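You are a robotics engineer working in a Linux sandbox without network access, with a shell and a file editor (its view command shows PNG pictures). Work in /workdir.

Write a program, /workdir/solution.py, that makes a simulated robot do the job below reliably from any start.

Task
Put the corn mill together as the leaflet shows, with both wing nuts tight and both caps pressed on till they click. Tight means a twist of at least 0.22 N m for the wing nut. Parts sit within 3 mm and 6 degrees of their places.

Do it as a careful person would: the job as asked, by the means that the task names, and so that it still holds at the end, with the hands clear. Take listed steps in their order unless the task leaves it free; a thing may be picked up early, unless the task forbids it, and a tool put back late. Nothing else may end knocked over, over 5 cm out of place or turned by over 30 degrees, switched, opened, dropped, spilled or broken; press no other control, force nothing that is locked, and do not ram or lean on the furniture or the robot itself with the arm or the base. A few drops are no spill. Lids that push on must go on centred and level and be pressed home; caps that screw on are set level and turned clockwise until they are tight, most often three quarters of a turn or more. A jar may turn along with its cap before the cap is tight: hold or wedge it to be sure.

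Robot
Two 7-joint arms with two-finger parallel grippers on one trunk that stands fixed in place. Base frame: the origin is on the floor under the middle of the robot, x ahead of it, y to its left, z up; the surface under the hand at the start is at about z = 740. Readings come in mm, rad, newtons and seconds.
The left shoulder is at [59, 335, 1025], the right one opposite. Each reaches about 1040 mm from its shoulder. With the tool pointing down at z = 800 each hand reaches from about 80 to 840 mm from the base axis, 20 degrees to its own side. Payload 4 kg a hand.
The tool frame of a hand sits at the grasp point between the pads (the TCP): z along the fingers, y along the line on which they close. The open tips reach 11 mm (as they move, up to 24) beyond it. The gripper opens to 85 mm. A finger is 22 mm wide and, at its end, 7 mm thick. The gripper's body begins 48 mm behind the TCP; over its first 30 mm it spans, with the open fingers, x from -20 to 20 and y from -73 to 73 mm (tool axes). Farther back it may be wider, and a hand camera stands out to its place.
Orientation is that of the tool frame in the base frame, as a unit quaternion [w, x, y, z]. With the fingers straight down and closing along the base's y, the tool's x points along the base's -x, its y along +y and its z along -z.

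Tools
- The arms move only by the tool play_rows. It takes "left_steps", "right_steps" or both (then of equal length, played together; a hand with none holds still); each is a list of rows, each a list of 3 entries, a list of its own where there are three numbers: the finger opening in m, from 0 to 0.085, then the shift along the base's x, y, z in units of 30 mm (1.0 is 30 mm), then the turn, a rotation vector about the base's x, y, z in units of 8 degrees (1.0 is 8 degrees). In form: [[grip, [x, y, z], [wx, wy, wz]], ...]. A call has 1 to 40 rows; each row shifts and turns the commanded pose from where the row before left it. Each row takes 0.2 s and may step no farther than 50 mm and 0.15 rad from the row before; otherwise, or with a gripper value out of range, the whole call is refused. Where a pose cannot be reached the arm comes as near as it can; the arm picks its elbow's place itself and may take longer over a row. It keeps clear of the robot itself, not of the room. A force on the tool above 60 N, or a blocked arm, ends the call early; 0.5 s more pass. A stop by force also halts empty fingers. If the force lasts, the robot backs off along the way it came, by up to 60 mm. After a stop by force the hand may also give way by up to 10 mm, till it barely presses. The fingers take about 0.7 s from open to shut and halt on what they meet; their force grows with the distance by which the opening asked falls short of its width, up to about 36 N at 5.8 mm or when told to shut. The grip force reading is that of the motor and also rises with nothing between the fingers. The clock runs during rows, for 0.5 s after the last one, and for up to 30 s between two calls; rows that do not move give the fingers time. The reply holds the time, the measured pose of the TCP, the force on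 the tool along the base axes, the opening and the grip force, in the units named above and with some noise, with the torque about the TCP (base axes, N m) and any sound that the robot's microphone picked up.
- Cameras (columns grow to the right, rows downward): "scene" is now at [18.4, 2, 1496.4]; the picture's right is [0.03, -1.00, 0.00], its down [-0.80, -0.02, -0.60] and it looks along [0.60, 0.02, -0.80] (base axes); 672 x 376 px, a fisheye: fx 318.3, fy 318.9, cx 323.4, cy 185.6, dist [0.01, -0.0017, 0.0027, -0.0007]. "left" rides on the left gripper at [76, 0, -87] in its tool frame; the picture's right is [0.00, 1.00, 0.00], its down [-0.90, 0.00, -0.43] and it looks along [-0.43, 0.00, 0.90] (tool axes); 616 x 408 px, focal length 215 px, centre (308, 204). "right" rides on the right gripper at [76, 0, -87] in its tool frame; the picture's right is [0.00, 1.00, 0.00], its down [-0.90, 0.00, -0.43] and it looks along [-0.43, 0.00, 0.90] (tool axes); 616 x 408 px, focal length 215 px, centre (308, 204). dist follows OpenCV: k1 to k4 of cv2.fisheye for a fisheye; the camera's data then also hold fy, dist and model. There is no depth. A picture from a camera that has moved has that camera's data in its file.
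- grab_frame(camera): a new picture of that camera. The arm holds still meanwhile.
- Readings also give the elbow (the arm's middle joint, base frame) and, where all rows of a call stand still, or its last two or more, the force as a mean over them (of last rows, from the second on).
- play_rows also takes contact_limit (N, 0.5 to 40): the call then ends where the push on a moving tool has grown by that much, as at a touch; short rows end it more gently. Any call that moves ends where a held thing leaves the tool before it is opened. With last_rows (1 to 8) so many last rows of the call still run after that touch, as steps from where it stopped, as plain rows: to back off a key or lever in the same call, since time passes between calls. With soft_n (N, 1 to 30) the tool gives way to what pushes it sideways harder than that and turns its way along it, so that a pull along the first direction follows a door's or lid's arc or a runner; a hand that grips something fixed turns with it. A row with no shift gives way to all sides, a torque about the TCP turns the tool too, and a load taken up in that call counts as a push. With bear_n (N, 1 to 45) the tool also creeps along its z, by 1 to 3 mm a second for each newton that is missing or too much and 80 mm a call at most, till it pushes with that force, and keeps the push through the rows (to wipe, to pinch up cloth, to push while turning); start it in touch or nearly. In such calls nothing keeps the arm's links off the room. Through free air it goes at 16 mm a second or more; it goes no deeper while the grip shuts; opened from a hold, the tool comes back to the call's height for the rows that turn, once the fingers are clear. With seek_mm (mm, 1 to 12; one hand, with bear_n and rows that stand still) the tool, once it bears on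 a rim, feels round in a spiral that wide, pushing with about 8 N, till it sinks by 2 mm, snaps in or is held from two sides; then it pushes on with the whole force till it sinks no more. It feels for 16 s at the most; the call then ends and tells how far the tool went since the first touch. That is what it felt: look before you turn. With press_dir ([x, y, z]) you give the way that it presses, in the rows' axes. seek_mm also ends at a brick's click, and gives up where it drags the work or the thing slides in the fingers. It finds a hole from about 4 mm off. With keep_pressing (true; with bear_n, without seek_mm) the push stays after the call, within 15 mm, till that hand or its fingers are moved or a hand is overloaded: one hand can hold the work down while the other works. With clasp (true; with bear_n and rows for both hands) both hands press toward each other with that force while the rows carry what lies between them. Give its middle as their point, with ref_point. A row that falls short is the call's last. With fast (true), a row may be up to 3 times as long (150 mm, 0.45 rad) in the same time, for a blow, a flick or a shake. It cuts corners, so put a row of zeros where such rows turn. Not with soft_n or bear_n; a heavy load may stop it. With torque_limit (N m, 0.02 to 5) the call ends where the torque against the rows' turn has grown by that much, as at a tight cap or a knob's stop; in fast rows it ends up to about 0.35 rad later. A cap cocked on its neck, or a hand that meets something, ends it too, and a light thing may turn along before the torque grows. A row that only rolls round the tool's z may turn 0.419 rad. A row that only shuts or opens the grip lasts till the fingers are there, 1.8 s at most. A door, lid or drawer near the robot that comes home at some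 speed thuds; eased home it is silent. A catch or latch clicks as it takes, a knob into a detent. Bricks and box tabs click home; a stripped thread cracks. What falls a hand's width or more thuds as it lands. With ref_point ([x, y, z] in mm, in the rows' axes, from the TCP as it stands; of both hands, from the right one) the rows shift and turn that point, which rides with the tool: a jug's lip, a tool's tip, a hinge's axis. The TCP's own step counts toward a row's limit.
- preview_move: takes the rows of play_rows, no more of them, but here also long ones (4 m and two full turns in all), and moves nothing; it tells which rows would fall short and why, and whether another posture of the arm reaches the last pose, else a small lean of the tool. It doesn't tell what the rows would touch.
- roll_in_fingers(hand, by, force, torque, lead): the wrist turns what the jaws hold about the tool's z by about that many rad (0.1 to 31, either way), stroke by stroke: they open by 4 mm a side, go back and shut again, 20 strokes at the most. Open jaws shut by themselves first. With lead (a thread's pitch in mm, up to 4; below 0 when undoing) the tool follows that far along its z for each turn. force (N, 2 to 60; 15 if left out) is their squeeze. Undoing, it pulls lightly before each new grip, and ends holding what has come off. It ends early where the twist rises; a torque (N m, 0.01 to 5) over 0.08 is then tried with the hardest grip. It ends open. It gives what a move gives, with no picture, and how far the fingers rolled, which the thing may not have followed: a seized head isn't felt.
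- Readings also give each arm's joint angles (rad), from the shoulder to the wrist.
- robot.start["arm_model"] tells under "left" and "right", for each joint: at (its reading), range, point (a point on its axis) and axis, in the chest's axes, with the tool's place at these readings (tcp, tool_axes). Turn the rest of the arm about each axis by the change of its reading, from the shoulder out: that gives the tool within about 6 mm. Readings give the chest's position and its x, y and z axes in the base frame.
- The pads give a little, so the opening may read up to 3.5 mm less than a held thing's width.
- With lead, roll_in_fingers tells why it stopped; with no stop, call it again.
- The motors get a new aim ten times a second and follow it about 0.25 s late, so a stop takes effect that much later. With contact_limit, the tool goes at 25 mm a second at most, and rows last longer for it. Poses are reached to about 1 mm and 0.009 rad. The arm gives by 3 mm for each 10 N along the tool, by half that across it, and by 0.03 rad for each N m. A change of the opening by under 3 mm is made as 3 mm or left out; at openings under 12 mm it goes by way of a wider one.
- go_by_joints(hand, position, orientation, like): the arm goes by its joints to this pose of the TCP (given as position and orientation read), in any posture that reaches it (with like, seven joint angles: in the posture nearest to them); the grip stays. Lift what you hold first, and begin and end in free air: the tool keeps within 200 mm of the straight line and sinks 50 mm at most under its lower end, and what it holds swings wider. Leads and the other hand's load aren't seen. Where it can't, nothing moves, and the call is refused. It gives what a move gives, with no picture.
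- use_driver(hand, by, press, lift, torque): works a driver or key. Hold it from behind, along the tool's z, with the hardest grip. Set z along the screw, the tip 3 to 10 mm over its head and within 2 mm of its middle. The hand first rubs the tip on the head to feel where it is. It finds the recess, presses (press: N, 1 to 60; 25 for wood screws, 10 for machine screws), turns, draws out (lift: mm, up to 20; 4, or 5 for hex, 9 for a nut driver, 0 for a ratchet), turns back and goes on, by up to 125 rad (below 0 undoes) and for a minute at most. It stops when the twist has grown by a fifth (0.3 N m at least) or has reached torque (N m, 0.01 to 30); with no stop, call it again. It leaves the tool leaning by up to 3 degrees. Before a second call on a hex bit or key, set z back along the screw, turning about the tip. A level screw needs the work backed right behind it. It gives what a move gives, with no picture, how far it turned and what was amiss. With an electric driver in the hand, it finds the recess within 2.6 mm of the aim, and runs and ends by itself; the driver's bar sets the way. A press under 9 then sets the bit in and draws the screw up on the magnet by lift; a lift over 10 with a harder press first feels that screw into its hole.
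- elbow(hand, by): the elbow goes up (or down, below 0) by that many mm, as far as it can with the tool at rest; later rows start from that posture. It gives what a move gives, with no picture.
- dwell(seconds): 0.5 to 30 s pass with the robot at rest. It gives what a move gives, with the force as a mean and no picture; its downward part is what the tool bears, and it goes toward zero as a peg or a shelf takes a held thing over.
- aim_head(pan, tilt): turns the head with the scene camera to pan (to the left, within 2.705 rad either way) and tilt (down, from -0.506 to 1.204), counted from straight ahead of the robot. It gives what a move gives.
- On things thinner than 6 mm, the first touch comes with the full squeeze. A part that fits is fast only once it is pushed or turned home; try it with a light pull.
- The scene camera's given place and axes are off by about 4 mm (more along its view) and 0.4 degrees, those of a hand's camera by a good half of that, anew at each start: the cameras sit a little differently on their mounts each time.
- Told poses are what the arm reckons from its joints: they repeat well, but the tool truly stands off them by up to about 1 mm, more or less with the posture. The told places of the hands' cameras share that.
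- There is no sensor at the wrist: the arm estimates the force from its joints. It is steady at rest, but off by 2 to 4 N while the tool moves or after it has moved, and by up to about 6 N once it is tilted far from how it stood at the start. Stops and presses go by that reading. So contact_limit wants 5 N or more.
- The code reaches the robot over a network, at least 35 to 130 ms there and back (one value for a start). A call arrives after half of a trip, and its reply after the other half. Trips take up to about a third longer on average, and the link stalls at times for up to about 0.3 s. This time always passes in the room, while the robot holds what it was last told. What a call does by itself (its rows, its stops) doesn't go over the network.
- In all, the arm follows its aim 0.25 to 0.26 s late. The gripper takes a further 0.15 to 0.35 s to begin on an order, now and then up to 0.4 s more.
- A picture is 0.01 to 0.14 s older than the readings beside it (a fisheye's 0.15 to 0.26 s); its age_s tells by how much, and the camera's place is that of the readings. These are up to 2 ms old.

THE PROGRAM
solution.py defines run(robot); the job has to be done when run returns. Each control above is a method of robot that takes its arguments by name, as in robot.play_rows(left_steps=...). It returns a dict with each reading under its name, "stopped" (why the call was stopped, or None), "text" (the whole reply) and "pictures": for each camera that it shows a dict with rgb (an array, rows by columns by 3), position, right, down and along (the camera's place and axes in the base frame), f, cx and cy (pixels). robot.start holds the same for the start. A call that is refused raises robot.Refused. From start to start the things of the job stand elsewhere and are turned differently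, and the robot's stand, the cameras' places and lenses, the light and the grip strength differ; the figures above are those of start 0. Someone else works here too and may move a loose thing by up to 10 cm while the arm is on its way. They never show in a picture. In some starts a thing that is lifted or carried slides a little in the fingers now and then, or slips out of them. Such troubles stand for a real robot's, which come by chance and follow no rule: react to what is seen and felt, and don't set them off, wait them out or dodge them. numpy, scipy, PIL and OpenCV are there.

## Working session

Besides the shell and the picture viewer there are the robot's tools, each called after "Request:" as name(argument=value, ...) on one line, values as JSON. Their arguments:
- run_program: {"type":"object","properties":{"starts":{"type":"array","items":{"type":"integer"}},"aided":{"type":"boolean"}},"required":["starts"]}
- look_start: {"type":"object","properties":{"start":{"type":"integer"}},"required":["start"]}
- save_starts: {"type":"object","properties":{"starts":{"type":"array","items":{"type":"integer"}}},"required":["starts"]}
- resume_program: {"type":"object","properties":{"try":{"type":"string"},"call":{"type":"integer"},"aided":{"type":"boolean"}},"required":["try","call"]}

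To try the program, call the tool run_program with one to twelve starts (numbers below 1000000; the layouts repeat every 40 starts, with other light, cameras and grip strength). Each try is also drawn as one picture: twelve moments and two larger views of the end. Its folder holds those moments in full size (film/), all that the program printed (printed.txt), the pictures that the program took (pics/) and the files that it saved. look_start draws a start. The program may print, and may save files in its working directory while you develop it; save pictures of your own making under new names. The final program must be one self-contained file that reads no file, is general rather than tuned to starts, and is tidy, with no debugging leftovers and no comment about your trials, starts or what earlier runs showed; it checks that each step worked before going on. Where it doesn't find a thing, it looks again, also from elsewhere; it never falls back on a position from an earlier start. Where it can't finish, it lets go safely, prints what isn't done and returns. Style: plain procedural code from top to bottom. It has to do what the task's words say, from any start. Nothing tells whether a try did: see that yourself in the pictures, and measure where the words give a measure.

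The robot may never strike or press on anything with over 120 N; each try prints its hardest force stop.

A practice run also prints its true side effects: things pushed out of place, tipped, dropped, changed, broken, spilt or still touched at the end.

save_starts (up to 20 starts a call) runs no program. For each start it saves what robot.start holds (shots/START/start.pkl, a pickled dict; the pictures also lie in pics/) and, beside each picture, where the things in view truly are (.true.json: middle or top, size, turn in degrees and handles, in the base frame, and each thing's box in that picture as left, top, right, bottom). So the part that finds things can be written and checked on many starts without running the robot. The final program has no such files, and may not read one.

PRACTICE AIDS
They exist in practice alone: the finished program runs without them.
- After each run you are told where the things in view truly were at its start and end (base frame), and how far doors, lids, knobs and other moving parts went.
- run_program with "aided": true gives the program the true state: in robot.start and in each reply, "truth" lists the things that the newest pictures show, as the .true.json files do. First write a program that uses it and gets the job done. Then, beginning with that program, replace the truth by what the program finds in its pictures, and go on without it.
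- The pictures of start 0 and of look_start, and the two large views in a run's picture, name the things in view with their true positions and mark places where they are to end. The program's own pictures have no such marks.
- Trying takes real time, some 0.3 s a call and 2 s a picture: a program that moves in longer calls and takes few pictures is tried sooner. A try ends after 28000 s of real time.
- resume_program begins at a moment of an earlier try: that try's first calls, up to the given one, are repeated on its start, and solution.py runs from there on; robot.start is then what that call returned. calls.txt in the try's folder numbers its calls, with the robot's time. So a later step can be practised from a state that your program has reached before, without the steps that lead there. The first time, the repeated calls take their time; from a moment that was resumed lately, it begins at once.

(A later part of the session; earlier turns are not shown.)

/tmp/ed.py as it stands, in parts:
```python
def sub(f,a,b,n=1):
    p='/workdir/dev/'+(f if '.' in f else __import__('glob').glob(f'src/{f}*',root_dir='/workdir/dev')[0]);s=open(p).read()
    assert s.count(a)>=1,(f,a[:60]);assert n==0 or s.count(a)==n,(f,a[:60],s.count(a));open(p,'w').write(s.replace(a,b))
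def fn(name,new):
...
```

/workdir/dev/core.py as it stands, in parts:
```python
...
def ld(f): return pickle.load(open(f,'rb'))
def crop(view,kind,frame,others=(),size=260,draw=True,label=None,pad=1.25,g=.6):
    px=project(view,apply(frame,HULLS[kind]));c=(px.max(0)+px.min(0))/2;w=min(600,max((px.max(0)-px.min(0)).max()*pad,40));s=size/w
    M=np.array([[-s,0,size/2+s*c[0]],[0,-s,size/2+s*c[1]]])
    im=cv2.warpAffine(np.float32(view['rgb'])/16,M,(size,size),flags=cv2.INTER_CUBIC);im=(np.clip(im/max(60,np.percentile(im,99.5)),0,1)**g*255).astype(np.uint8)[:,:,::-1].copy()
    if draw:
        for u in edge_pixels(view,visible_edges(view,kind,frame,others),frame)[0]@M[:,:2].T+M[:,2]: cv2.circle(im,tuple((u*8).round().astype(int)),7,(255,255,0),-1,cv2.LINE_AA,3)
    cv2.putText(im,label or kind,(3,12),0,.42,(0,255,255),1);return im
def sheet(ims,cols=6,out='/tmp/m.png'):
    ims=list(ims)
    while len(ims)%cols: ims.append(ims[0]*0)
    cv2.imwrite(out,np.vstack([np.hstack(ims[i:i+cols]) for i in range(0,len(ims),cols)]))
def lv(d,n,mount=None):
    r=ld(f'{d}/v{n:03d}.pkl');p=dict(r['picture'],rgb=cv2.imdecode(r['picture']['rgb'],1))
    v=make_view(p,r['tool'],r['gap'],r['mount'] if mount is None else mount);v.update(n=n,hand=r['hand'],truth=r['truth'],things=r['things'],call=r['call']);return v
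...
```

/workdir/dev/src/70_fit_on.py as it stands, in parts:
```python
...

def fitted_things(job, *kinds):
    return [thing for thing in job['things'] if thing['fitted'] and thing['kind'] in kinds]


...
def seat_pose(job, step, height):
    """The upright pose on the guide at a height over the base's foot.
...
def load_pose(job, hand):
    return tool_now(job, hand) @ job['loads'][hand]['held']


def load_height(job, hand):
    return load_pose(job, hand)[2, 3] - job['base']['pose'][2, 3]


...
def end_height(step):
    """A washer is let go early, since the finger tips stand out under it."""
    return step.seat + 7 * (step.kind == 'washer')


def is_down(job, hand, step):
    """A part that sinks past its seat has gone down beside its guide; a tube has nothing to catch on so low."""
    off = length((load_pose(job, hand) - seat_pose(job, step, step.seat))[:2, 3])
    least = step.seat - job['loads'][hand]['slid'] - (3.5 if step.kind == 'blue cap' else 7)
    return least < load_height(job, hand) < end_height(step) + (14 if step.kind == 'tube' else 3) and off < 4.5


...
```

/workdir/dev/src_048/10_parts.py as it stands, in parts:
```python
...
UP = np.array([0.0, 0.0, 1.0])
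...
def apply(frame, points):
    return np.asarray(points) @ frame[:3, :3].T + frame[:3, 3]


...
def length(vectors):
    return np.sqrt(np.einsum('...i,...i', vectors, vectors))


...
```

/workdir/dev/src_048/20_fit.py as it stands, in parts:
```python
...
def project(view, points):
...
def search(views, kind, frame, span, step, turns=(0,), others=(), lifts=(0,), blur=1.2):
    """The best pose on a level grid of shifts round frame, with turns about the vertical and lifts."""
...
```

```bash
cd /workdir/dev; cat > a_.py <<'E'
from ed import *
fn('is_down', '''def is_down(job, hand, step):
    """A part that sinks past its seat has gone down beside its guide."""
    off = length((load_pose(job, hand) - seat_pose(job, step, step.seat))[:2, 3])
    least = step.seat - job['loads'][hand]['slid'] - (3.5 if step.kind == 'blue cap' else 7)
    return least < load_height(job, hand) < end_height(step) + FREE_RUNS.get(step.kind, 3) and off < 4.5
''')
sub('70', '''

def fitted_things(job, *kinds):''', '''# From this far over its seat a part has nothing left to catch on.
FREE_RUNS = {'runner stone': 6.5, 'tube': 14}


def fitted_things(job, *kinds):''')
E
python3 a_.py; sed -n 26,34p src/70_fit_on.py; X='plan \|sight\|pressed\|    #' W=150 ./sl 048_start163 '== step 18h blue cap call 800' 40; grep -n "measured crank 2[0-9][0-9]" /workdir/runs/048_start163/log.txt | cut -c1-160
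cat > a_.py <<'E'
from core import *
ims=[]
d='/workdir/runs/048_start163'
for n in (205,206,207,223,224,225):
    v=lv(d,n)
    th=ld(f'{d}/v{n+1:03d}.pkl')['things']
    t=[t for t in th if t['kind']=='grip'][0]
    ims.append(crop(v,'grip',t['pose'],size=400,pad=2.0))
sheet(ims,3)
E
python3 a_.py
```

```text
    Step('grip', 'crank', PIN_X, 236, 182, 0),
    Step('blue cap', 'crank', PIN_X, 236, 226, 0),
]
# From this far over its seat a part has nothing left to catch on.
FREE_RUNS = {'runner stone': 6.5, 'tube': 14}


def fitted_things(job, *kinds):
    return [thing for thing in job['things'] if thing['fitted'] and thing['kind'] in kinds]
== step 18h blue cap call 800 t 1733
   load 224 slide 0.5 gain 0 
   lower 226 -> 231.6 [ 0.82 -0.36]
   lower 226 -> 231.5 [ 0.94 -0.21]
   load 225 slide 0 gain 0 
   lower 226 -> 231.7 [ 1.71 -0.13]
   lower 226 -> 231.6 [1.35 0.65]
   lower 226 -> 231.7 [0.96 0.23]
   lower 226 -> 231.6 [1.31 0.15]
   lower 226 -> 231.8 [-0.4 0.84]
   lower 226 -> 231.6 [-0.47 0.54]
   lower 226 -> 231.8 [-0.69 -0.14]
   lower 226 -> 231.8 [-0.75 -0.03]
   lower 226 -> 231.8 [-0.35 -2.28]
   lower 226 -> 231.4 [-0.49 -2.1 ]
   lower 226 -> 231.6 [ 1.12 -1.11]
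   lower 226 -> 231.6 [ 0.72 -0.69]
   load 227 slide 0.5 gain 0 
   lower 226 -> 231.6 [ 0.6 -0.31]
   lower 226 -> 231.5 [ 0.66 -0.26]
   load 228 slide 0 gain 0 
   lower 226 -> 231.6 [1.65 0.32]
   lower 226 -> 231.5 [1.64 0.27]
   lower 226 -> 231.6 [0.83 0.95]
   lower 226 -> 228.8 [0.28 4.54]
   home 229 0.02725
   home 230 0.04535
   home 231 0.1122
TROUBLE the blue cap is not on its seat 232
== step 18 blue cap call 857 t 1818
   seek blue cap [645.74 -29.02 750. ] [235, 236, 237] (0.8584 <494.6 -59.5 750.0 yaw 0.0>) (0.01222 <649.5 -24.3 998.0 yaw -89.4>)
      closer [238, 239, 240] 0.6388 <488.8 -56.2 756.8 yaw 60.1 tilt 88.6> 0.6388 <488.8 -56.2 756.8 yaw 60.1 tilt 88.6>
   seek blue cap [683.18 61.83 750. ] [241, 242] (0.0629 <643.6 -32.3 975.8 yaw -89.4>) (-0.04681 <816.7 170.2 757.5 yaw 19.3 tilt 164.9>)
   seek blue cap [ 686.11 -128.15 750. ] [243, 244, 245] (0 <643.6 -33.3 976.0 yaw -89.4>) (-0.05461 <697.9 0.4 810.2 yaw -113.4 tilt 78.0>)
   seek blue cap [493.2 58.89 750. ] [246, 247, 248] (0.8501 <494.5 -60.0 750.0 yaw 0.0>)
   seek blue cap [ 496.13 -131.08 750. ] [249, 250, 251] (0.8798 <495.4 -60.1 750.0 yaw 0.0>)
   seek blue cap [680.25 251.8 750. ] [252, 253, 254] (-0.08674 <565.7 124.0 754.3 yaw -103.1 tilt 61.1>) (-0.09987 <558.2 377.5 756.1 yaw -77.1 tilt 
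   seek blue cap [ 689.04 -318.13 750. ] [255, 256, 257] (-0.0696 <557.4 -361.9 749.2 yaw 1.4 tilt 87.4>) (-0.09349 <548.5 -415.1 747.5 yaw 112.6 tilt
   gripped blue cap 260 14.8 moved [-0.03 -0.39 0.09] held [-3.27 0.56 27.09] 0.22
   load 261 slide -1 gain 0 
585:   measured crank 206 [ 0.61 -0.23 -0.32] <-0.0 -0.3 159.7 yaw 0.3 tilt 0.1> 0.47
605:   measured crank 208 [ 0.26 -1.11 -0.91] <0.3 0.2 159.7 yaw -0.2 tilt 0.7> 0.46
609:   measured crank 209 [ 0.29 0.22 -0.15] <-0.1 0.2 159.8 yaw -0.3 tilt 1.0> 0.48
613:   measured crank 210 [-0.61 -0.01 -0.03] <-0.2 0.2 159.9 yaw -0.4 tilt 0.8> 0.49
619:   measured crank 213 [ 0.14 -1.12 -1.07] <0.3 0.5 159.8 yaw -0.3 tilt 0.7> 0.46
633:   measured crank 224 [-0.67 0.18 -0.44] <0.1 0.8 159.4 yaw -0.3 tilt 1.4> 0.5
665:   measured crank 227 [ 2.05 -0.2 -0.69] <-0.1 1.5 159.2 yaw 0.6 tilt 1.5> 0.5
681:   measured crank 229 [0.67 0.17 0.2 ] <-0.2 2.0 159.3 yaw 0.8 tilt 1.6> 0.54
685:   measured crank 230 [-0.35 -0.12 0.29] <0.1 2.2 159.3 yaw 0.6 tilt 1.7> 0.47
689:   measured crank 231 [-0.49 -0.17 -0.43] <0.0 1.7 159.2 yaw 0.9 tilt 2.1> 0.47
695:   measured crank 234 [ 0.51 -1.39 -0.96] <0.4 1.2 159.4 yaw 0.6 tilt 0.8> 0.45
759:   measured crank 266 [-0.43 0.22 -0.23] <-0.0 0.5 159.5 yaw 0.5 tilt 0.9> 0.48
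764:   measured crank 268 [-0.38 0.14 0.05] <-0.2 -0.0 159.5 yaw 0.4 tilt 1.0> 0.44
773:   measured crank 270 [ 0.55 -1.38 -1.13] <0.4 0.4 159.6 yaw 0.4 tilt 0.8> 0.43
```

View /tmp/m.png

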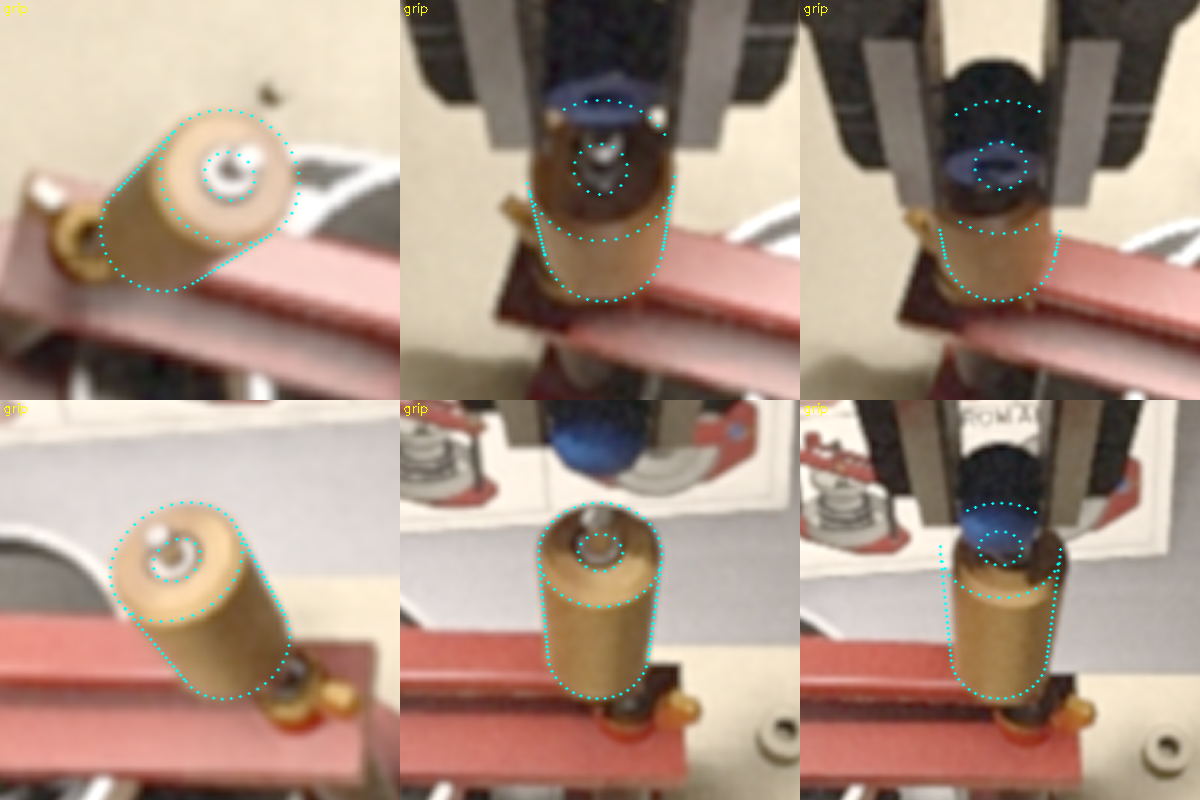

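```bash
cd /workdir/dev; grep -n "'blue cap'" src/10_parts.py src/30_find.py src/35_stray.py | cut -c1-220; grep -n "SELF_RIGHTING" src/*.py | cut -c1-200;  X='plan \|sight\|pressed\|    #\|seek' W=150 ./sl 048_start163 'gripped blue cap 260' 16
cat > a_.py <<'E'
from core import *
import cv2
ims=[]
d='/workdir/runs/048_start163'
for n in (177,178,185,186,188,189,202,203,204,206,217,218,220,221,222,224,258,259,260,261,262,263,264,266):
    v=lv(d,n)
    th=ld(f'{d}/v{n+1:03d}.pkl')['things']
    t=[t for t in th if t['kind']=='blue cap'][0]
    k=n+1
    while t['pose'] is None:
        k+=1; t=[t for t in ld(f'{d}/v{k:03d}.pkl')['things'] if t['kind']=='blue cap'][0]
    p=project(v,apply(t['pose'],7*UP)[None])[0]
    rgb=ld(f'{d}/v{n:03d}.pkl')
    if n==177: print(rgb.keys(), v.keys())
    im=v['rgb']
    c=cv2.getRectSubPix(im,(50,50),(float(p[0]),float(p[1])))
    c=cv2.resize(c,(190,190),interpolation=cv2.INTER_CUBIC); cv2.putText(c,str(n),(2,14),0,0.5,(255,0,0),1); ims.append(c)
sheet(ims,8)
E
python3 a_.py
```

```text
src/10_parts.py:148:    'blue cap': [rod(7.1, 0, 12.6)],
src/30_find.py:18:    'blue cap': Look(1, 'blue', 0, 0, 0.73, [(7.1, 8)]),
src/30_find.py:29:         'black cap': (90,), 'blue cap': (90,), 'tube': (90,), 'spindle': (90,)}
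src/30_find.py:40:CAPS = ('black cap', 'blue cap')
src/60_pick.py:34:SELF_RIGHTING = ('wing nut', *CAPS)
src/60_pick.py:391:        if kind in SELF_RIGHTING:
   gripped blue cap 260 14.8 moved [-0.03 -0.39 0.09] held [-3.27 0.56 27.09] 0.22
   load 261 slide -1 gain 0 
   gripped blue cap 264 14.8 moved [-0.44 -0.48 0. ] held [-5.23 0.35 28.02] 0.2
== step 18h blue cap call 952 t 2052
   load 266 slide -0.5 gain 0 
   lower 226 -> 223.4 [ 0.87 -1.9 ]
   load 267 slide -0.5 gain -0.03 
   home 268 1.021
   swing -0.4285
dict_keys(['picture', 'hand', 'tool', 'gap', 'mount', 'truth', 'call', 'things']) dict_keys(['rgb', 'camera', 'tool', 'gap', 'load', 'fields', 'focal', 'centre', 'fisheye', 'n', 'hand', 'truth', 'things', 'call'])Traceback (most recent call last):
  File "/workdir/dev/a_.py", line 16, in <module>
    c=cv2.getRectSubPix(im,(50,50),(float(p[0]),float(p[1])))
cv2.error: OpenCV(4.12.0) /io/opencv/modules/imgproc/src/samplers.cpp:420: error: (-210:Unsupported format or combination of formats) Unsupported combination of input and output formats in function 'getRectSubPix'
```

View /tmp/m.png

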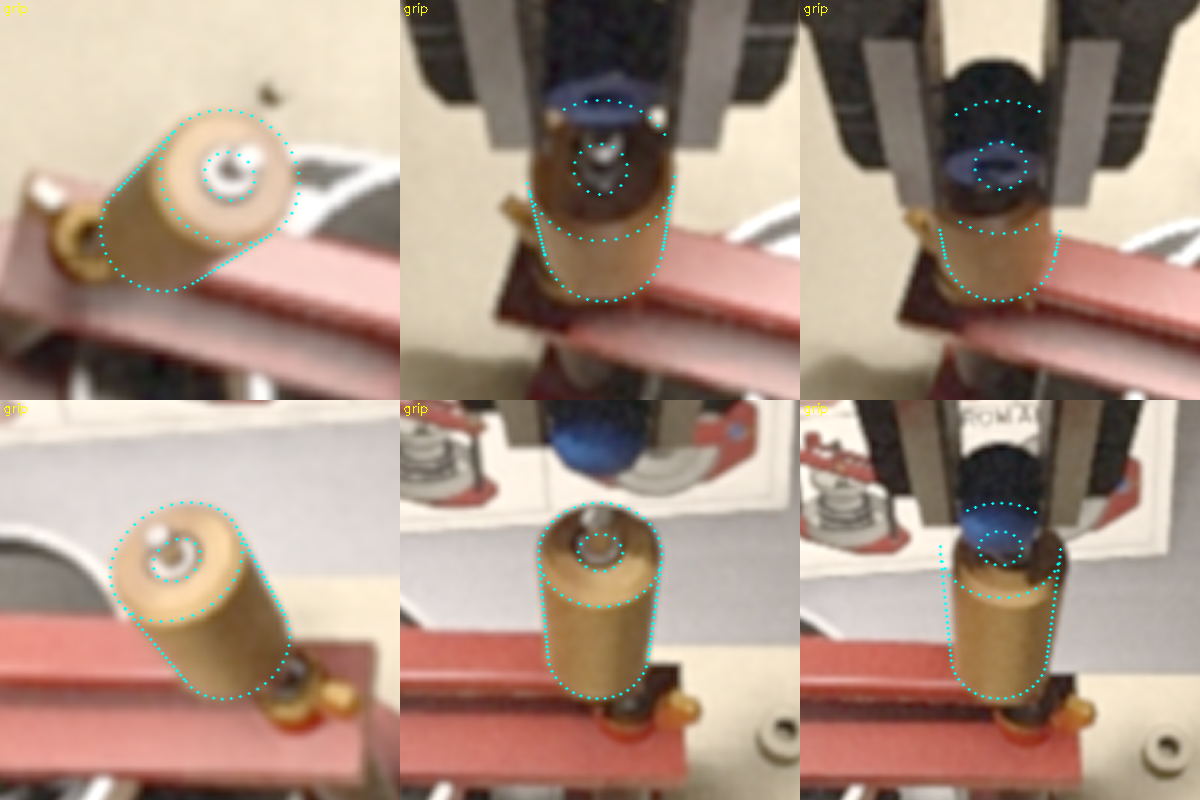

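```bash
cd /workdir/dev; sed -i "s/    im=v\['rgb'\]/    im=np.ascontiguousarray(rgb['picture']['rgb']).astype(np.uint8)/; /n==177/d" a_.py; python3 a_.py; sed -n 1,60p src/30_find.py | grep -v "Look(" | cut -c1-170; sed -n 364,420p src/60_pick.py
```

```text
# ---------------------------------------------------------------- finding the parts

# raised: height of its foot over the mat; period: the turn after which it looks the same
# (0 if round); usual: the match of a true fit; circles: telling ones, as (radius, height).
Look = collections.namedtuple('Look', 'count colour raised period usual circles')
LOOKS = {
}

# The rolls at which a part comes to rest when it has fallen over.
ROLLS = {'wing nut': (90, 128), 'bush': (72, 90, 180), 'worm': (90,), 'grip': (90,),
         'black cap': (90,), 'blue cap': (90,), 'tube': (90,), 'spindle': (90,)}

# Which of the mat's fixtures are made for which parts: the first places to look at.
HOLDERS = {'bridge': [(20, -170)], 'washer': [(200, -170), (250, -170)],
           'tube': [(230, 50), (285, 50)], 'spindle': [(170, 50)],
           'bush': [(-85, -110), (-35, -110)], 'worm': [(20, -110)], 'grip': [(335, 50)]}
MAT_CLOUD = np.vstack([contour(shape, shape['z'][1], 2, 300)[0] for shape in SHAPES['mat'] + SHAPES['fixtures']])
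CELL = 2.0
FAIR, SURE = 0.55, 0.85
METALS = ('bush', 'wing nut')
SLENDER = ('spindle', 'tube')
CAPS = ('black cap', 'blue cap')
SMALL = ('bush', 'worm', 'wing nut', 'grip', *CAPS)


def colour_map(view, colour):
    """From 0 to 1, how much each pixel has the colour; the bright pixels count as white."""
    if colour not in view['fields']:
        rgb = np.float32(view['rgb']) / 16
        pixels = rgb[::4, ::4].reshape(-1, 3)
        pixels = pixels[pixels.max(1) < 250]
        white = np.median(pixels[pixels.sum(1) >= np.percentile(pixels.sum(1), 75)], 0)
        r, g, b = cv2.split(np.log((rgb + 8) / (white + 8)))
        margin = {'red': lambda: np.minimum(r - 2 * g + b, r - g) - 0.2,
                  'brown': lambda: np.minimum(np.minimum(g - b - 0.2, r - g + 0.05), 2 * g - b - r + 0.25),
                  'green': lambda: np.minimum(g - r - 0.15, g - b),
                  'blue': lambda: np.minimum(b - g - 0.22, g - r),
                  'black': lambda: (cv2.morphologyEx(r, cv2.MORPH_BLACKHAT, np.ones((71, 71))) - 0.6) / 3
                  }[colour]()
        view['fields'][colour] = packed(np.clip(margin / 0.15, 0, 1))
    return view['fields'][colour]


def free_spots(job, kind):
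    """Four places on the mat with room for a part, far from other things and near the mill; rails for a washer."""
    if kind == 'washer':
        rails = [apply(job['mat'], [x, y, high]) for x, y, _, _, high in RAILS[::-1]]
        return [place for place in rails if not loose_near(job, place, 5)]
    reach, foot = (45, 0) if kind in ('crank', 'bridge') else (RADII[kind], RADII[kind])
    clouds = [(obstacles(job)[::3], reach), (apply(job['mat'], MAT_CLOUD)[::3], foot)]
    known, costs = known_things(job), {}
    for x, y in itertools.product(range(-400, 401, 20), range(-180, 61, 20)):
        place = apply(job['mat'], [x, y, 0])
        room = min((length((cloud - place)[:, :2]) - 0.4 * (cloud[:, 2] - MAT)).min() - own for cloud, own in clouds)
        room = min(room, length(place - job['base']['pose'][:3, 3]) - RADII['pan'] - reach - 20)
        if room > 8 + min(HEIGHTS[kind] / 3, 20) and not is_taken(place, known):
            costs[tuple(place)] = np.hypot(x, y + 120) / 15 - min(room, 30 + HEIGHTS[kind] / 3)
    spots = []
    for place in map(np.array, sorted(costs, key=costs.get)):
        if all(length(place - spot) > 110 for spot in spots):
            spots.append(place)
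    return spots[:4]


def better_rests(kind, frame):
    """The rolls, best first, at which a part can be put down, each with its key for spins."""
    if kind != 'spindle':
        yield 0, 0
    if is_lying(frame) and kind != 'washer':
        if kind in SELF_RIGHTING:
            yield 25, 0
        yield 90, 45 if kind == 'spindle' else 180
        yield roll_of(frame), 180


def plan_turning(job, thing, goal, spins, lift):
    """Like plan_grasp; a part on its head can be tipped toward any side, a lying one with two like ends either way."""
    kind, frame, plans = thing['kind'], thing['pose'], []
    on_head = frame[2, 2] < -0.95 and goal[2, 2] < 0.5 and not LOOKS[kind].period
    frames = [frame @ pose(yaw=turn) for turn in range(0, 360, 30 if on_head else 360)]
    if kind in TWO_ENDED and frame[2, 2] < 0.2:
        frames.append(flipped(kind, frame))
    for thing['pose'] in frames:
        plans.append((*plan_grasp(job, thing, goal, spins, lift), thing['pose']))
    *plan, thing['pose'] = cheapest(plans)
    return plan


def onward_cost(job, thing, frame):
    """What it would cost to bring a spindle that lies at frame to its seat; other parts are stood up first."""
    if thing['kind'] != 'spindle' or thing['seat'] is None:
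        return 0
    return plan_grasp(job, dict(thing, pose=frame, misses=[]), thing['seat'], spins_of('spindle', 90), 45)[0] / 2


def free_spins(job, thing, goal, key):
    """Like spins_of, for a part that is put down at goal and has to keep clear of the others."""
    kind, cloud = thing['kind'], surroundings(job, thing, goal[:3, 3], lowest(thing['kind'], goal) + 1)
    ends = {spin: turned(goal, spin * UP, middle_of(kind, goal)) for spin in spins_of(kind, key)}
```

View /tmp/m.png

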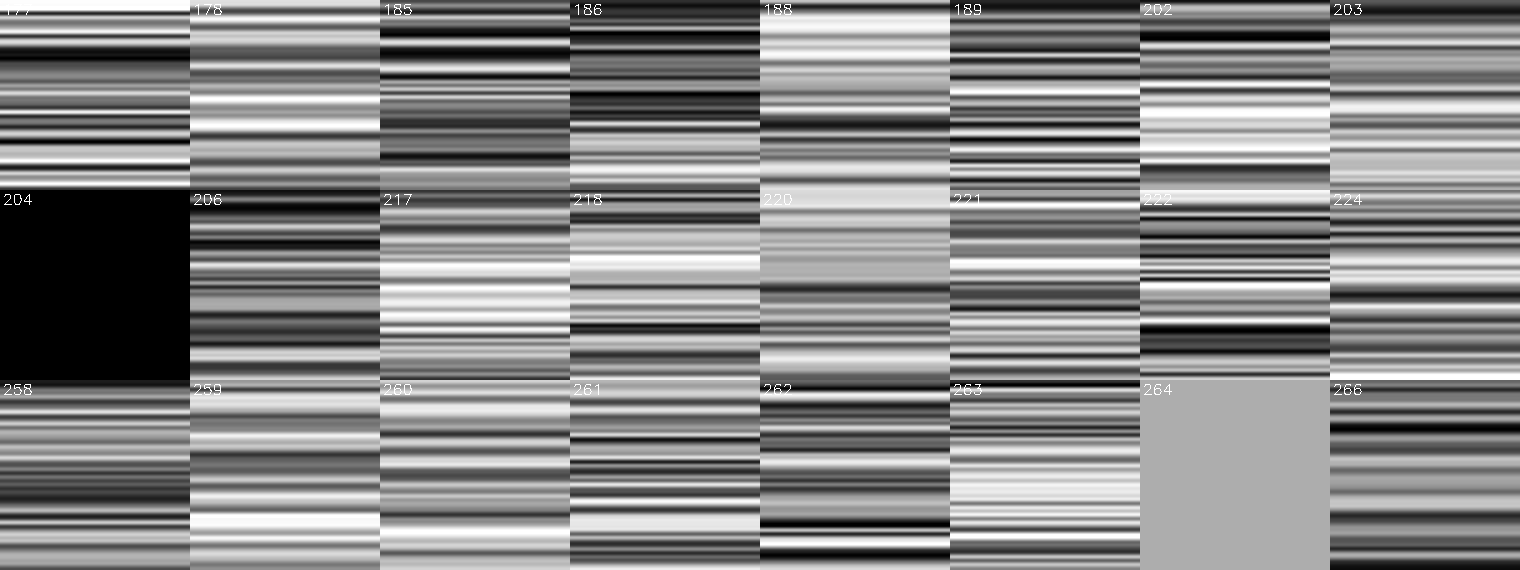

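```bash
cd /workdir/dev; sed -i "s/    im=np.ascont.*/    im=np.clip(v['rgb'][...,:3]\/16,0,255).astype(np.uint8)/" a_.py; python3 a_.py; sed -n 424,470p src/60_pick.py
```

```text
def plan_laying_out(job, thing):
    """The cost, grasp, goal, first pose and spot for standing a part in the open, or else for laying it there."""
    kind, plans = thing['kind'], [(np.inf, None, None, thing['pose'], None)]
    rests = enumerate(better_rests(kind, thing['pose']))
    for (rank, (roll, key)), spot in itertools.product(rests, free_spots(job, kind)):
        if cheapest(plans)[0] > 10 + 4 * rank:
            goal = resting(kind, spot, spot[2], roll)
            cost, grasp, goal = plan_turning(job, thing, goal, free_spins(job, thing, goal, key), 50)
            plans.append((cost + 4 * rank, grasp, goal, thing['pose'], spot))
    return cheapest(plans)


def lay_out(job, thing):
    """Stands a part in the open, or lays it so that it can be stood up next; tells if there is a way to."""
    _, grasp, goal, thing['pose'], spot = plan_laying_out(job, thing)
    if grasp and pick(job, thing, grasp):
        goal = goal if thing['hold'] == grasp.hold else goal @ pose(yaw=90)
        set_down(job, grasp.hand, goal)
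        thing['misses'] = []
        if not is_lying(goal):
            thing['pose'] = pose(*spot, heading_of(goal))
    return grasp is not None


def loose_near(job, place, reach):
    """The loose parts that come within reach of a place, the nearest first."""
    loose = [thing for thing in job['things'] if not thing['fitted'] and thing['pose'] is not None]
    depths = [depth_within(place, thing['kind'], thing['pose']) for thing in loose]
    return [loose[i] for i in np.argsort(depths)[::-1] if depths[i] > -reach]


def shove_pose(job, thing, way, yaw, lean):
    """The pose that has the shut finger tips behind a part, or on top of a washer, to push it one way."""
    kind, frame = thing['kind'], thing['pose']
    middle = middle_of(kind, frame)
    if kind == 'washer':
        return tool_pose(middle + 5 * way + UP, yaw, lean) @ pose(x=-11 * np.sign(lean), z=-24)
    behind = middle + (((apply(frame, HULLS[kind]) - middle) @ way).min() - 15) * way
    level = lowest(kind, frame) + min(HEIGHTS[kind] / 5, 4)
    if depth_within(behind, 'mat', job['mat']) > -14:
        level = max(level, MAT + 2)
    tool = tool_pose(behind, yaw, lean) @ pose(z=-24)
    return shifted(tool, (level - hand_depths(tool, 0)[0]) * UP)


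def plan_shove(job, thing, far):
```

View /tmp/m.png

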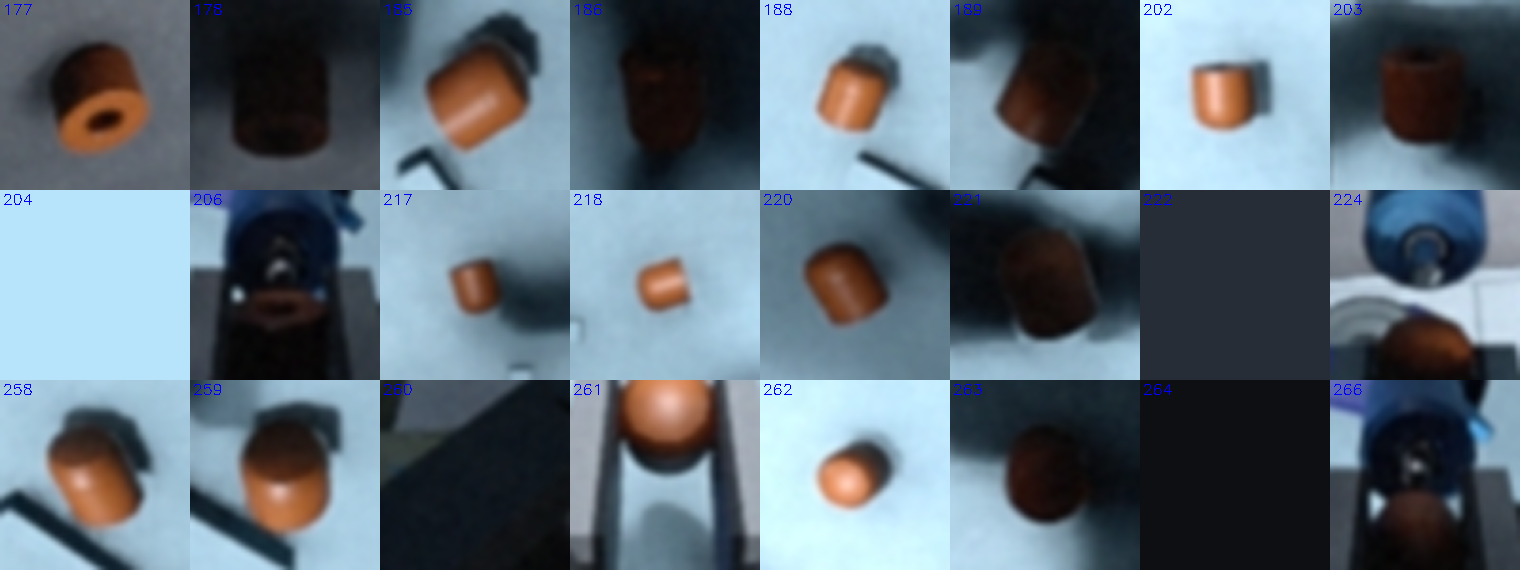

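```bash
cd /workdir/dev; cat src/35_stray.py src/55_seek.py | grep -v "# DBG"; grep -n "'black cap'" -A2 src/10_parts.py
```

```text
# ---------------------------------------------------------------- finding a part that rests on other things

GRID, MARGIN = 3.0, 40
TWO_ENDED = ('tube', 'worm', 'grip', 'washer', 'bridge')
STEEPEST = {'pan': 45, 'bed stone': 50, 'runner stone': 50, 'hopper': 100, 'spindle': 120, 'washer': 30,
            'tube': 90, 'worm': 90, 'grip': 90}


def flipped(kind, frame):
    return frame @ pose(z=HEIGHTS[kind], pitch=180)


def squared(kind, frame):
    """A pose that looks the same, with a two-ended part the right way up and a round part's x level."""
    if kind in TWO_ENDED and frame[2, 2] < -0.1:
        frame = flipped(kind, frame)
    if not LOOKS[kind].period or kind == 'spindle' and is_lying(frame):
        frame = frame @ pose(yaw=np.degrees(np.arctan2(-frame[2, 0], frame[2, 1])))
    return frame


def without_known(view, known):
    """A copy of a view in which the edges of known things count for nothing."""
    field = edge_directions(contrast_image(np.float32(view['rgb']) / 4096))
    for thing in known:
        edges = visible_edges(view, *thing, [other for other in known if other is not thing])
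        spacing, onward = max(RADII[thing[0]] / 36, 1.5), np.c_[edges[:, 3:], 0 * edges[:, 3:]]
        edges = np.vstack([edges + along * onward for along in np.arange(-spacing, spacing, 0.7)])
        pixels, across = edge_pixels(view, edges, thing[1])
        doubled = np.c_[across[:, 0] ** 2 - across[:, 1] ** 2, 2 * across[:, 0] * across[:, 1]]
        for aside in np.arange(-2, 2.1, 0.67):
            x, y = np.clip(np.rint(pixels + aside * across), 0, np.array(field.shape[1::-1]) - 1).astype(int).T
            field[y, x] *= ((unit(field[y, x]) * doubled).sum(1) < 0.5)[:, None]
    return dict(view, fields={blur: packed(cv2.GaussianBlur(field, (0, 0), blur)) for blur in (0.5, 1.2)})


def relief(points, corner, size):
    """The height of the highest point in each cell of a square grid."""
    cells = np.floor((points[:, :2] - corner) / GRID).astype(int)
    inside = ((cells >= 0) & (cells < size)).all(1)
    heights = np.full((size, size), -np.inf, np.float32)
    np.maximum.at(heights, tuple(cells[inside].T), np.float32(points[inside, 2]))
    return heights


def attitudes(kind, level):
    """The turns about its middle, level ones or tilted ones, at which to look for a part."""
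    step = min(np.degrees(8 / max(RADII[kind], HEIGHTS[kind] / 2)), 24)
    rolls, pitches = (0, *{**ROLLS, 'crank': (90, 270), 'bridge': (90,)}.get(kind, ())), (0,)
    if kind in ('crank', 'bridge'):
        pitches = (0, 4) if level else (-4, 9, -9, 17, -17, 27, -27)
    elif not level:
        rolls = np.arange(STEEPEST.get(kind, 160), 0, -step)
        pitches = (0, 35, -35) if kind == 'wing nut' else (0,)
    for roll, pitch in itertools.product(rolls, pitches):
        share = 1 if kind in ('crank', 'bridge', 'wing nut') else abs(np.sin(np.radians(roll)))
        for yaw in np.linspace(0, 360, int(360 * share / step) + 1, endpoint=False):
            yield pose(yaw=yaw, pitch=pitch) @ turned(pose(z=-HEIGHTS[kind] / 2), [roll, 0, 0], np.zeros(3))


def resting_shifts(kind, attitude, ground, corner):
    """The shifts that set a part on the ground, a relief, with its weight between the points that bear it."""
    points = apply(attitude, body_points(kind))
    reach = int(abs(points[:, :2]).max() / GRID) + 1
    under = relief(points * [1, 1, -1], -(reach + 0.5) * GRID, 2 * reach + 1)
    x, y = np.nonzero(under > -np.inf)
    x, y = x[::len(x) // 500 + 1], y[::len(x) // 500 + 1]
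    size = len(ground) - 2 * MARGIN
    heights = np.lib.stride_tricks.sliding_window_view(ground, (size, size))[x + MARGIN - reach, y + MARGIN - reach]
    heights = heights.reshape(len(x), -1) + under[x, y, None]
    levels = heights.max(0)
    ways = np.array([pose(yaw=yaw)[:2, 0] for yaw in heading_of(attitude) + np.arange(0, 360, 45)])
    beyond = ways @ ((np.c_[x, y] - reach) * GRID - points[:, :2].mean(0)).T > -GRID
    steady = (np.float32(beyond) @ np.float32(heights > levels - 4.5)).all(0)
    cells = np.mgrid[:size, :size].reshape(2, -1).T
    return np.c_[corner + (cells + MARGIN + 0.5) * GRID, levels][steady]


def rough_fits(views, kind, place, ground, corner, level):
    """For each attitude, the score and pose of the best place on the ground."""
    for attitude in attitudes(kind, level):
        shifts = resting_shifts(kind, attitude, ground, corner) - place
        frame, weights = shifted(attitude, place), np.ones(len(shifts))
        if LOOKS[kind].colour and len(shifts):
            points = apply(frame, body_points(kind)[::len(body_points(kind)) // 12]) + shifts[:, None]
            shares = [sample(colour_map(view, LOOKS[kind].colour), project(view, points)) for view in views]
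            weights = 0.3 + np.mean(shares, (0, 2))
            best = np.argsort(-weights)[:300]
            shifts, weights = shifts[best], weights[best]
        if len(shifts):
            edges = [visible_edges(view, kind, frame) for view in views]
            edges = [shown[::len(shown) // 70 + 1] for shown in edges]
            scores = weights * sum(edge_scores(view, shown, frame, shifts, 1.2) for view, shown in zip(views, edges))
            yield scores.max() / max(sum(map(len, edges)), 12), shifted(frame, shifts[scores.argmax()])


def fit_freely(views, bare, kind, frame, known):
    """The best fit near frame at any height and tilt; bare are the views without the known things' edges."""
    slack = [4, 4, 4, 8, 8, 8 * bool(LOOKS[kind].period)]
    frame = refine(views, kind, frame, slack, known, frame @ pose(z=HEIGHTS[kind] / 2), (4, 4, 3, 3, 2, 2, 1.5))
    return likeness(views + bare, kind, frame, known), squared(kind, frame)


def find_astray(views, bare, kind, place, span, scene):
    """Fits of a part within span of place that may rest on the things of the scene or lean on them."""
    half, fits = int(span / GRID) + MARGIN, []
    corner = place[:2] - half * GRID
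    ground = relief(np.vstack([apply(frame, body_points(name)) for name, frame in scene]), corner, 2 * half)
    ground = np.maximum(ground + 2, TABLE + 1)
    for level in (True, False):
        rough = rough_fits(bare, kind, np.r_[place[:2], MAT + 40], ground, corner, level)
        for _, frame in sorted(rough, key=lambda fit: -fit[0])[:8]:
            fits.append(fit_freely(views, bare, kind, frame, scene[2:]))
        if fits and best_fit(fits)[0] > SURE:
            break
    return fits


def fit_on_guide(views, bare, kind, seat, known):
    """The fit of a part that has come down its guide, to its seat or nearly."""
    turns = range(0, LOOKS[kind].period or 1, 5) if kind != 'bridge' else (0,)
    frame = search(bare, kind, seat, 4, 2, turns, known, range(0, 25, 2))
    frame = refine(views, kind, frame, [2, 2, 1, 0, 0, 3 * bool(LOOKS[kind].period)], known)
    score, askew = fit_freely(views, bare, kind, frame, known)
    return best_fit([(likeness(views + bare, kind, frame, known), frame), (score - 0.1, askew)])


# ---------------------------------------------------------------- looking for a lost part

def views_of(job, place, distance):
    """Views of a place from above and from three sides."""
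    hands = sorted(SIDES, reverse=bool(place[1] < job['base']['pose'][1, 3]))
    views = []
    for hand, yaws in itertools.product(hands, ((180, 150, 210), (90, 60, 30), (270, 240, 0))):
        if hand == hands[0] or len(views) < 2:
            views += look_at(job, hand, place, distance, yaws) or look_at(job, hand, place, distance + 110, yaws)
    return views


def scene_of(job, *but):
    return [('mat', job['mat']), ('fixtures', job['mat']), *known_things(job, *but)]


def is_mirage(job, kind, place):
    """If what looks like a washer is rather a fixture, a picture or the top of a loose part."""
    loose = known_things(job, *fitted_things(job, *LOOKS))
    return kind == 'washer' and (is_taken(place, loose) or not is_open_ground(kind, apply(inverse(job['mat']), place)))


def with_strays(job, thing, views, place, span, fits):
    """The fits of a part on the mat, together with those on its guide and on other things."""
    kind, seat, scene = thing['kind'], thing['seat'], scene_of(job)
    bare = [without_known(view, scene) for view in views]
    if seat is not None and length(seat[:2, 3] - place[:2]) < span:
        fits = [*fits, fit_on_guide(views, bare, kind, seat, scene[2:])]
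    if not fits or best_fit(fits)[0] < SURE:
        fits = fits + [(score - 0.1, frame) for score, frame in find_astray(views, bare, kind, place, span, scene)
                       if not is_mirage(job, kind, frame[:3, 3])]
    return fits


def showing(views, kind, frame, known):
    """How much of a part is in sight, all views together; the few edges of a hidden one would fit anywhere."""
    whole = max(len(visible_edges(view, kind, frame)) for view in views)
    return sum(len(visible_edges(view, kind, frame, known)) for view in views) / max(whole, 1)


def look_closer(job, thing, fit):
    """A part's fit anew, by views from close by."""
    kind, place, known = thing['kind'], middle_of(thing['kind'], fit[1]), known_things(job)
    views = views_of(job, place, 160 + RADII[kind] + HEIGHTS[kind] / 2)
    if len(views) < 2:
        return min(fit[0], FAIR), fit[1]
    fit = fit_resting(views, kind, np.r_[place[:2], MAT], known, job['mat'], (0, *ROLLS.get(kind, ())))
    fits = [] if is_taken(middle_of(kind, fit[1]), known) else [fit]
    fits = with_strays(job, thing, views, place, 15 + max(RADII[kind], HEIGHTS[kind]) / 2, fits)
    fits = [(min(score, 0.8 * showing(views, kind, frame, known)), frame) for score, frame in fits]
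    return best_fit([(0.0, fit[1]), *fits])


def seek_again(job, thing):
    """Looks for a part that is not where it was: round that place, then all over the mat."""
    kind, last, fits, tried = thing['kind'], thing['pose'], [], []
    if last is not None:
        lose_sight(thing)
    places = [apply(job['mat'], [x, y, 0]) for x in (380, 190, 0, -190, -380) for y in (-150, 40)]
    if thing['last place'] is not None:
        near = np.r_[thing['last place'][:2], MAT]
        places = [near, *sorted(places, key=lambda place: length(place - near))]
    for count, place in enumerate(places):
        views, guesses = views_of(job, place, 270 + HEIGHTS[kind]), []
        if views:
            guesses = find_parts(views, kind, 1, around(place, 175), known_things(job), job['mat'], ROLLS.get(kind))
            guesses = distinct_fits(kind, with_strays(job, thing, views, place, 135, guesses), 2)
        for score, frame in guesses:
            least = max([FAIR - 0.1] + [fit[0] - 0.15 for fit in fits])
            if score > least and not is_taken(middle_of(kind, frame), tried):
                score, frame = look_closer(job, thing, (score, frame))
                missed = last is not None and is_taken(middle_of(kind, frame), [(kind, last)])
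                fits.append((score - 0.05 * min(len(thing['misses']), 5) * missed, frame))
                tried.append((kind, frame))
        if fits and best_fit(fits)[0] > SURE - 0.1 - 0.02 * count:
            break
    if not fits or best_fit(fits)[0] < FAIR - 0.1:
        raise Trouble(f'the {kind} is not to be found')
    thing['pose'], thing['confirmed'] = best_fit(fits)[1], True
    if last is None or length(middle_of(kind, thing['pose']) - middle_of(kind, last)) > 4:
        thing['misses'] = []
146:    'black cap': [rod(10.1, 0, 15)],
147-    'grip': [rod(11.7, 1, 43.2), hole(rod(4.2, -1, 45))],
148-    'blue cap': [rod(7.1, 0, 12.6)],
```

```bash
cd /workdir/dev; python3 - <<'E'
import re
s=open('src/30_find.py').read()+open('src/20_fit.py').read()+open('src/10_parts.py').read()
for n in ('fit_resting','likeness','resting','refine_resting','match','rod','visible_edges'):
    m=re.search(r'^def %s\(.*?(?=^\S)'%n,s,re.S|re.M); print(m.group(0).rstrip())
E
sed -n 149,175p src/10_parts.py; grep -h "blue cap" /workdir/runs/048_start163/log.txt | head -8 | cut -c1-200
```

```text
def fit_resting(views, kind, place, known, mat, rolls=(0,)):
    """Like fit_near, for a part turned any way, on the mat or beside it."""
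    fits = []
    for level, roll in itertools.product(levels_at(kind, place, mat), rolls):
        frame = resting(kind, place, level, roll)
        turns = range(0, 360 if roll % 180 else LOOKS[kind].period or 1, 4 if roll and kind in SLENDER else 15)
        if RADII[kind] > 90:
            frame, turns = colour_search(views[:2], kind, frame[:3, 3], 52), (-4, -2, 0, 2, 4)
            frame = search(views, kind, frame, 30, 3, turns, known)
        fits.append(fit_near(views, kind, frame, turns, known))
    return best_fit(fits)
def likeness(views, kind, frame, others=()):
    """About 1 where the pictures show the part at this pose; glare may hide a metal's colour."""
    score = match(views, kind, frame, others) / LOOKS[kind].usual
    if LOOKS[kind].colour:
        least = 0.7 if kind in METALS else 0.2
        score *= min(1.0, least + 2 * max(colour_share(view, kind, frame, others) for view in views))
    return score
def resting(kind, place, level, roll=0.0):
    """The pose of a part that rests on a level with its middle over place, rolled about its x."""
    frame = pose(*place[:2])
    frame = turned(frame, [roll, 0, 0], middle_of(kind, frame))
    return shifted(frame, (level - lowest(kind, frame)) * UP)
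def refine_resting(views, kind, frame, others, free=5.0, height=0.0):
    """Like refine, for a part that may shift by free and turn on what it rests on."""
    lying = is_lying(frame)
    turn = 2 * free if lying or LOOKS[kind].period else 0
    slack = [free, free, max(height, 0.5 * lying), 3 * lying, 0, turn]
    return refine(views, kind, frame, slack, others, pose(*middle_of(kind, frame), heading_of(frame)), (3, 2, 1.5))
def match(views, kind, frame, others=()):
    """From 0 to 1: how well the pictures show the part at this pose."""
    total, count = 0.0, 0
    for view in views:
        edges = visible_edges(view, kind, frame, others)
        total += edge_scores(view, edges, frame, np.zeros((1, 3)), 0.5)[0]
        count += len(edges)
    return total / max(count, 12)
def rod(radius, z0, z1, x=0.0, top=None):
    return {'x': x, 'r': (radius, top or radius), 'z': (z0, z1)}
def visible_edges(view, kind, frame, others=()):
    """Points and directions, in the part's frame, of the edges that the view shows."""
    eye = apply(inverse(frame), view['camera'][:3, 3])
    edges = np.vstack([EDGES[kind], upright_edges(kind, eye)])
    return edges[in_sight(view, apply(frame, edges[:, :3]), [(kind, frame), *others])]
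    'mat': [block(868, 315, TABLE - MAT, 0, y=-60)],
    'fixtures': [block(long, wide, 0, high, x, y) for x, y, long, wide, high in FIXTURES],
    'post': [rod(3.9, 110, 164.5)],
}
SOLIDS = {kind: [shape for shape in SHAPES[kind] if 'hole' not in shape] for kind in SHAPES}


def shape_distance(shape, points):
    z0, z1 = shape['z']
    z = points[..., 2]
    if 'r' in shape:
        flat = np.sqrt((points[..., 0] - shape['x']) ** 2 + points[..., 1] ** 2)
        flat = flat - np.interp(z, shape['z'], shape['r'])
    else:
        share = np.clip((z - z0) / (z1 - z0), 0, 1)
        flat = np.max([points[..., 0] * a + points[..., 1] * b - low - (high - low) * share
                       for (a, b), (low, high) in zip(shape['normals'], shape['offsets'])], 0)
    return np.maximum(flat, np.maximum(z0 - z, z - z1))


def part_distance(kind, points):
    """About how far points of the part's frame are from it; below 0 inside."""
    distance = np.inf
    for shape in SHAPES[kind]:
        if 'hole' in shape:
            distance = np.maximum(distance, -shape_distance(shape, points))
        else:
   try blue cap [ 775.37 -239.96] 1.08 <777.2 -241.6 752.6 yaw 180.0 tilt 180.0>
found blue cap 1.083 <777.2 -241.6 752.6 yaw 180.0 tilt 180.0> [304.87 129.3 -3.7 ]
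== step 18 blue cap call 650 t 1425
   plan blue cap inf None None
   plan blue cap inf None None
   plan blue cap inf None None
   plan blue cap inf None None
   plan blue cap inf None None
```

```bash
cd /workdir/dev; grep -H "^found.*tilt" /workdir/runs/0[3-4]*/log.txt | grep -v "tilt [0-9]\.[0-9]>" | sed 's|/workdir/runs/||; s|/log.txt||' | cut -c1-90 | awk -F'start|:' '{print $2%40, $0}' | sort -n | cut -c1-90 | awk '{k=$1" "$3" "$4; if(!(k in s)){s[k]=1; print}}'; grep -n "180" src/50_survey.py | cut -c1-200; grep -n "hole\b.*cap\|def.*head\|def shows_" src/*.py | cut -c1-200
```

```text
3 035_start83:found blue cap 0.9794 <776.3 -241.9 752.6 yaw 180.0 tilt 180.0> [304.67 129.
6 048_start166:found wing nut 0.8527 <633.7 -181.8 753.3 yaw 86.4 tilt 127.3> [279.39 134.
10 035_start90:found wing nut 0.7516 <636.1 -310.1 748.0 yaw 79.0 tilt 90.6> [357.89 115.9
13 045_start133:found wing nut 0.7262 <630.2 -239.0 757.9 yaw -74.3 tilt 88.5> [302.73 55.
16 045_start136:found black cap 0.9289 <717.1 -121.5 755.0 yaw 180.0 tilt 180.0> [222.54 1
21 045_start21:found grip 0.9185 <734.1 -267.7 752.1 yaw -89.5 tilt 91.0> [287.76 131.89 1
21 048_start181:found grip 0.9452 <734.4 -267.6 751.7 yaw -89.8 tilt 90.9> [288.23 132.24 
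22 045_start22:found black cap 0.8625 <283.3 -269.6 755.0 yaw 180.0 tilt 180.0> [ 281.99 -
23 045_start23:found grip 0.8071 <685.5 -177.6 752.5 yaw -78.6 tilt 91.0> [391.48 132.37 2
31:            yaws = SIDES[hand] * (side + np.array([0, 180, -20, 160, 20, 200]))
40:    return frame @ pose(yaw=180 * (yaw_of(frame) > 0))
60:            wide += look_at(job, hand, middle + [x, y * SIDES[hand], 0], 330, range(180, 0, -30))
61:        for yaw in (270, 180, 90, 0):
src/10_parts.py:59:def heading_of(frame):
src/60_pick.py:209:    return other if 'hole' in cap and length(other[:3, 3] - cap['hole']) < 3 else frame
```

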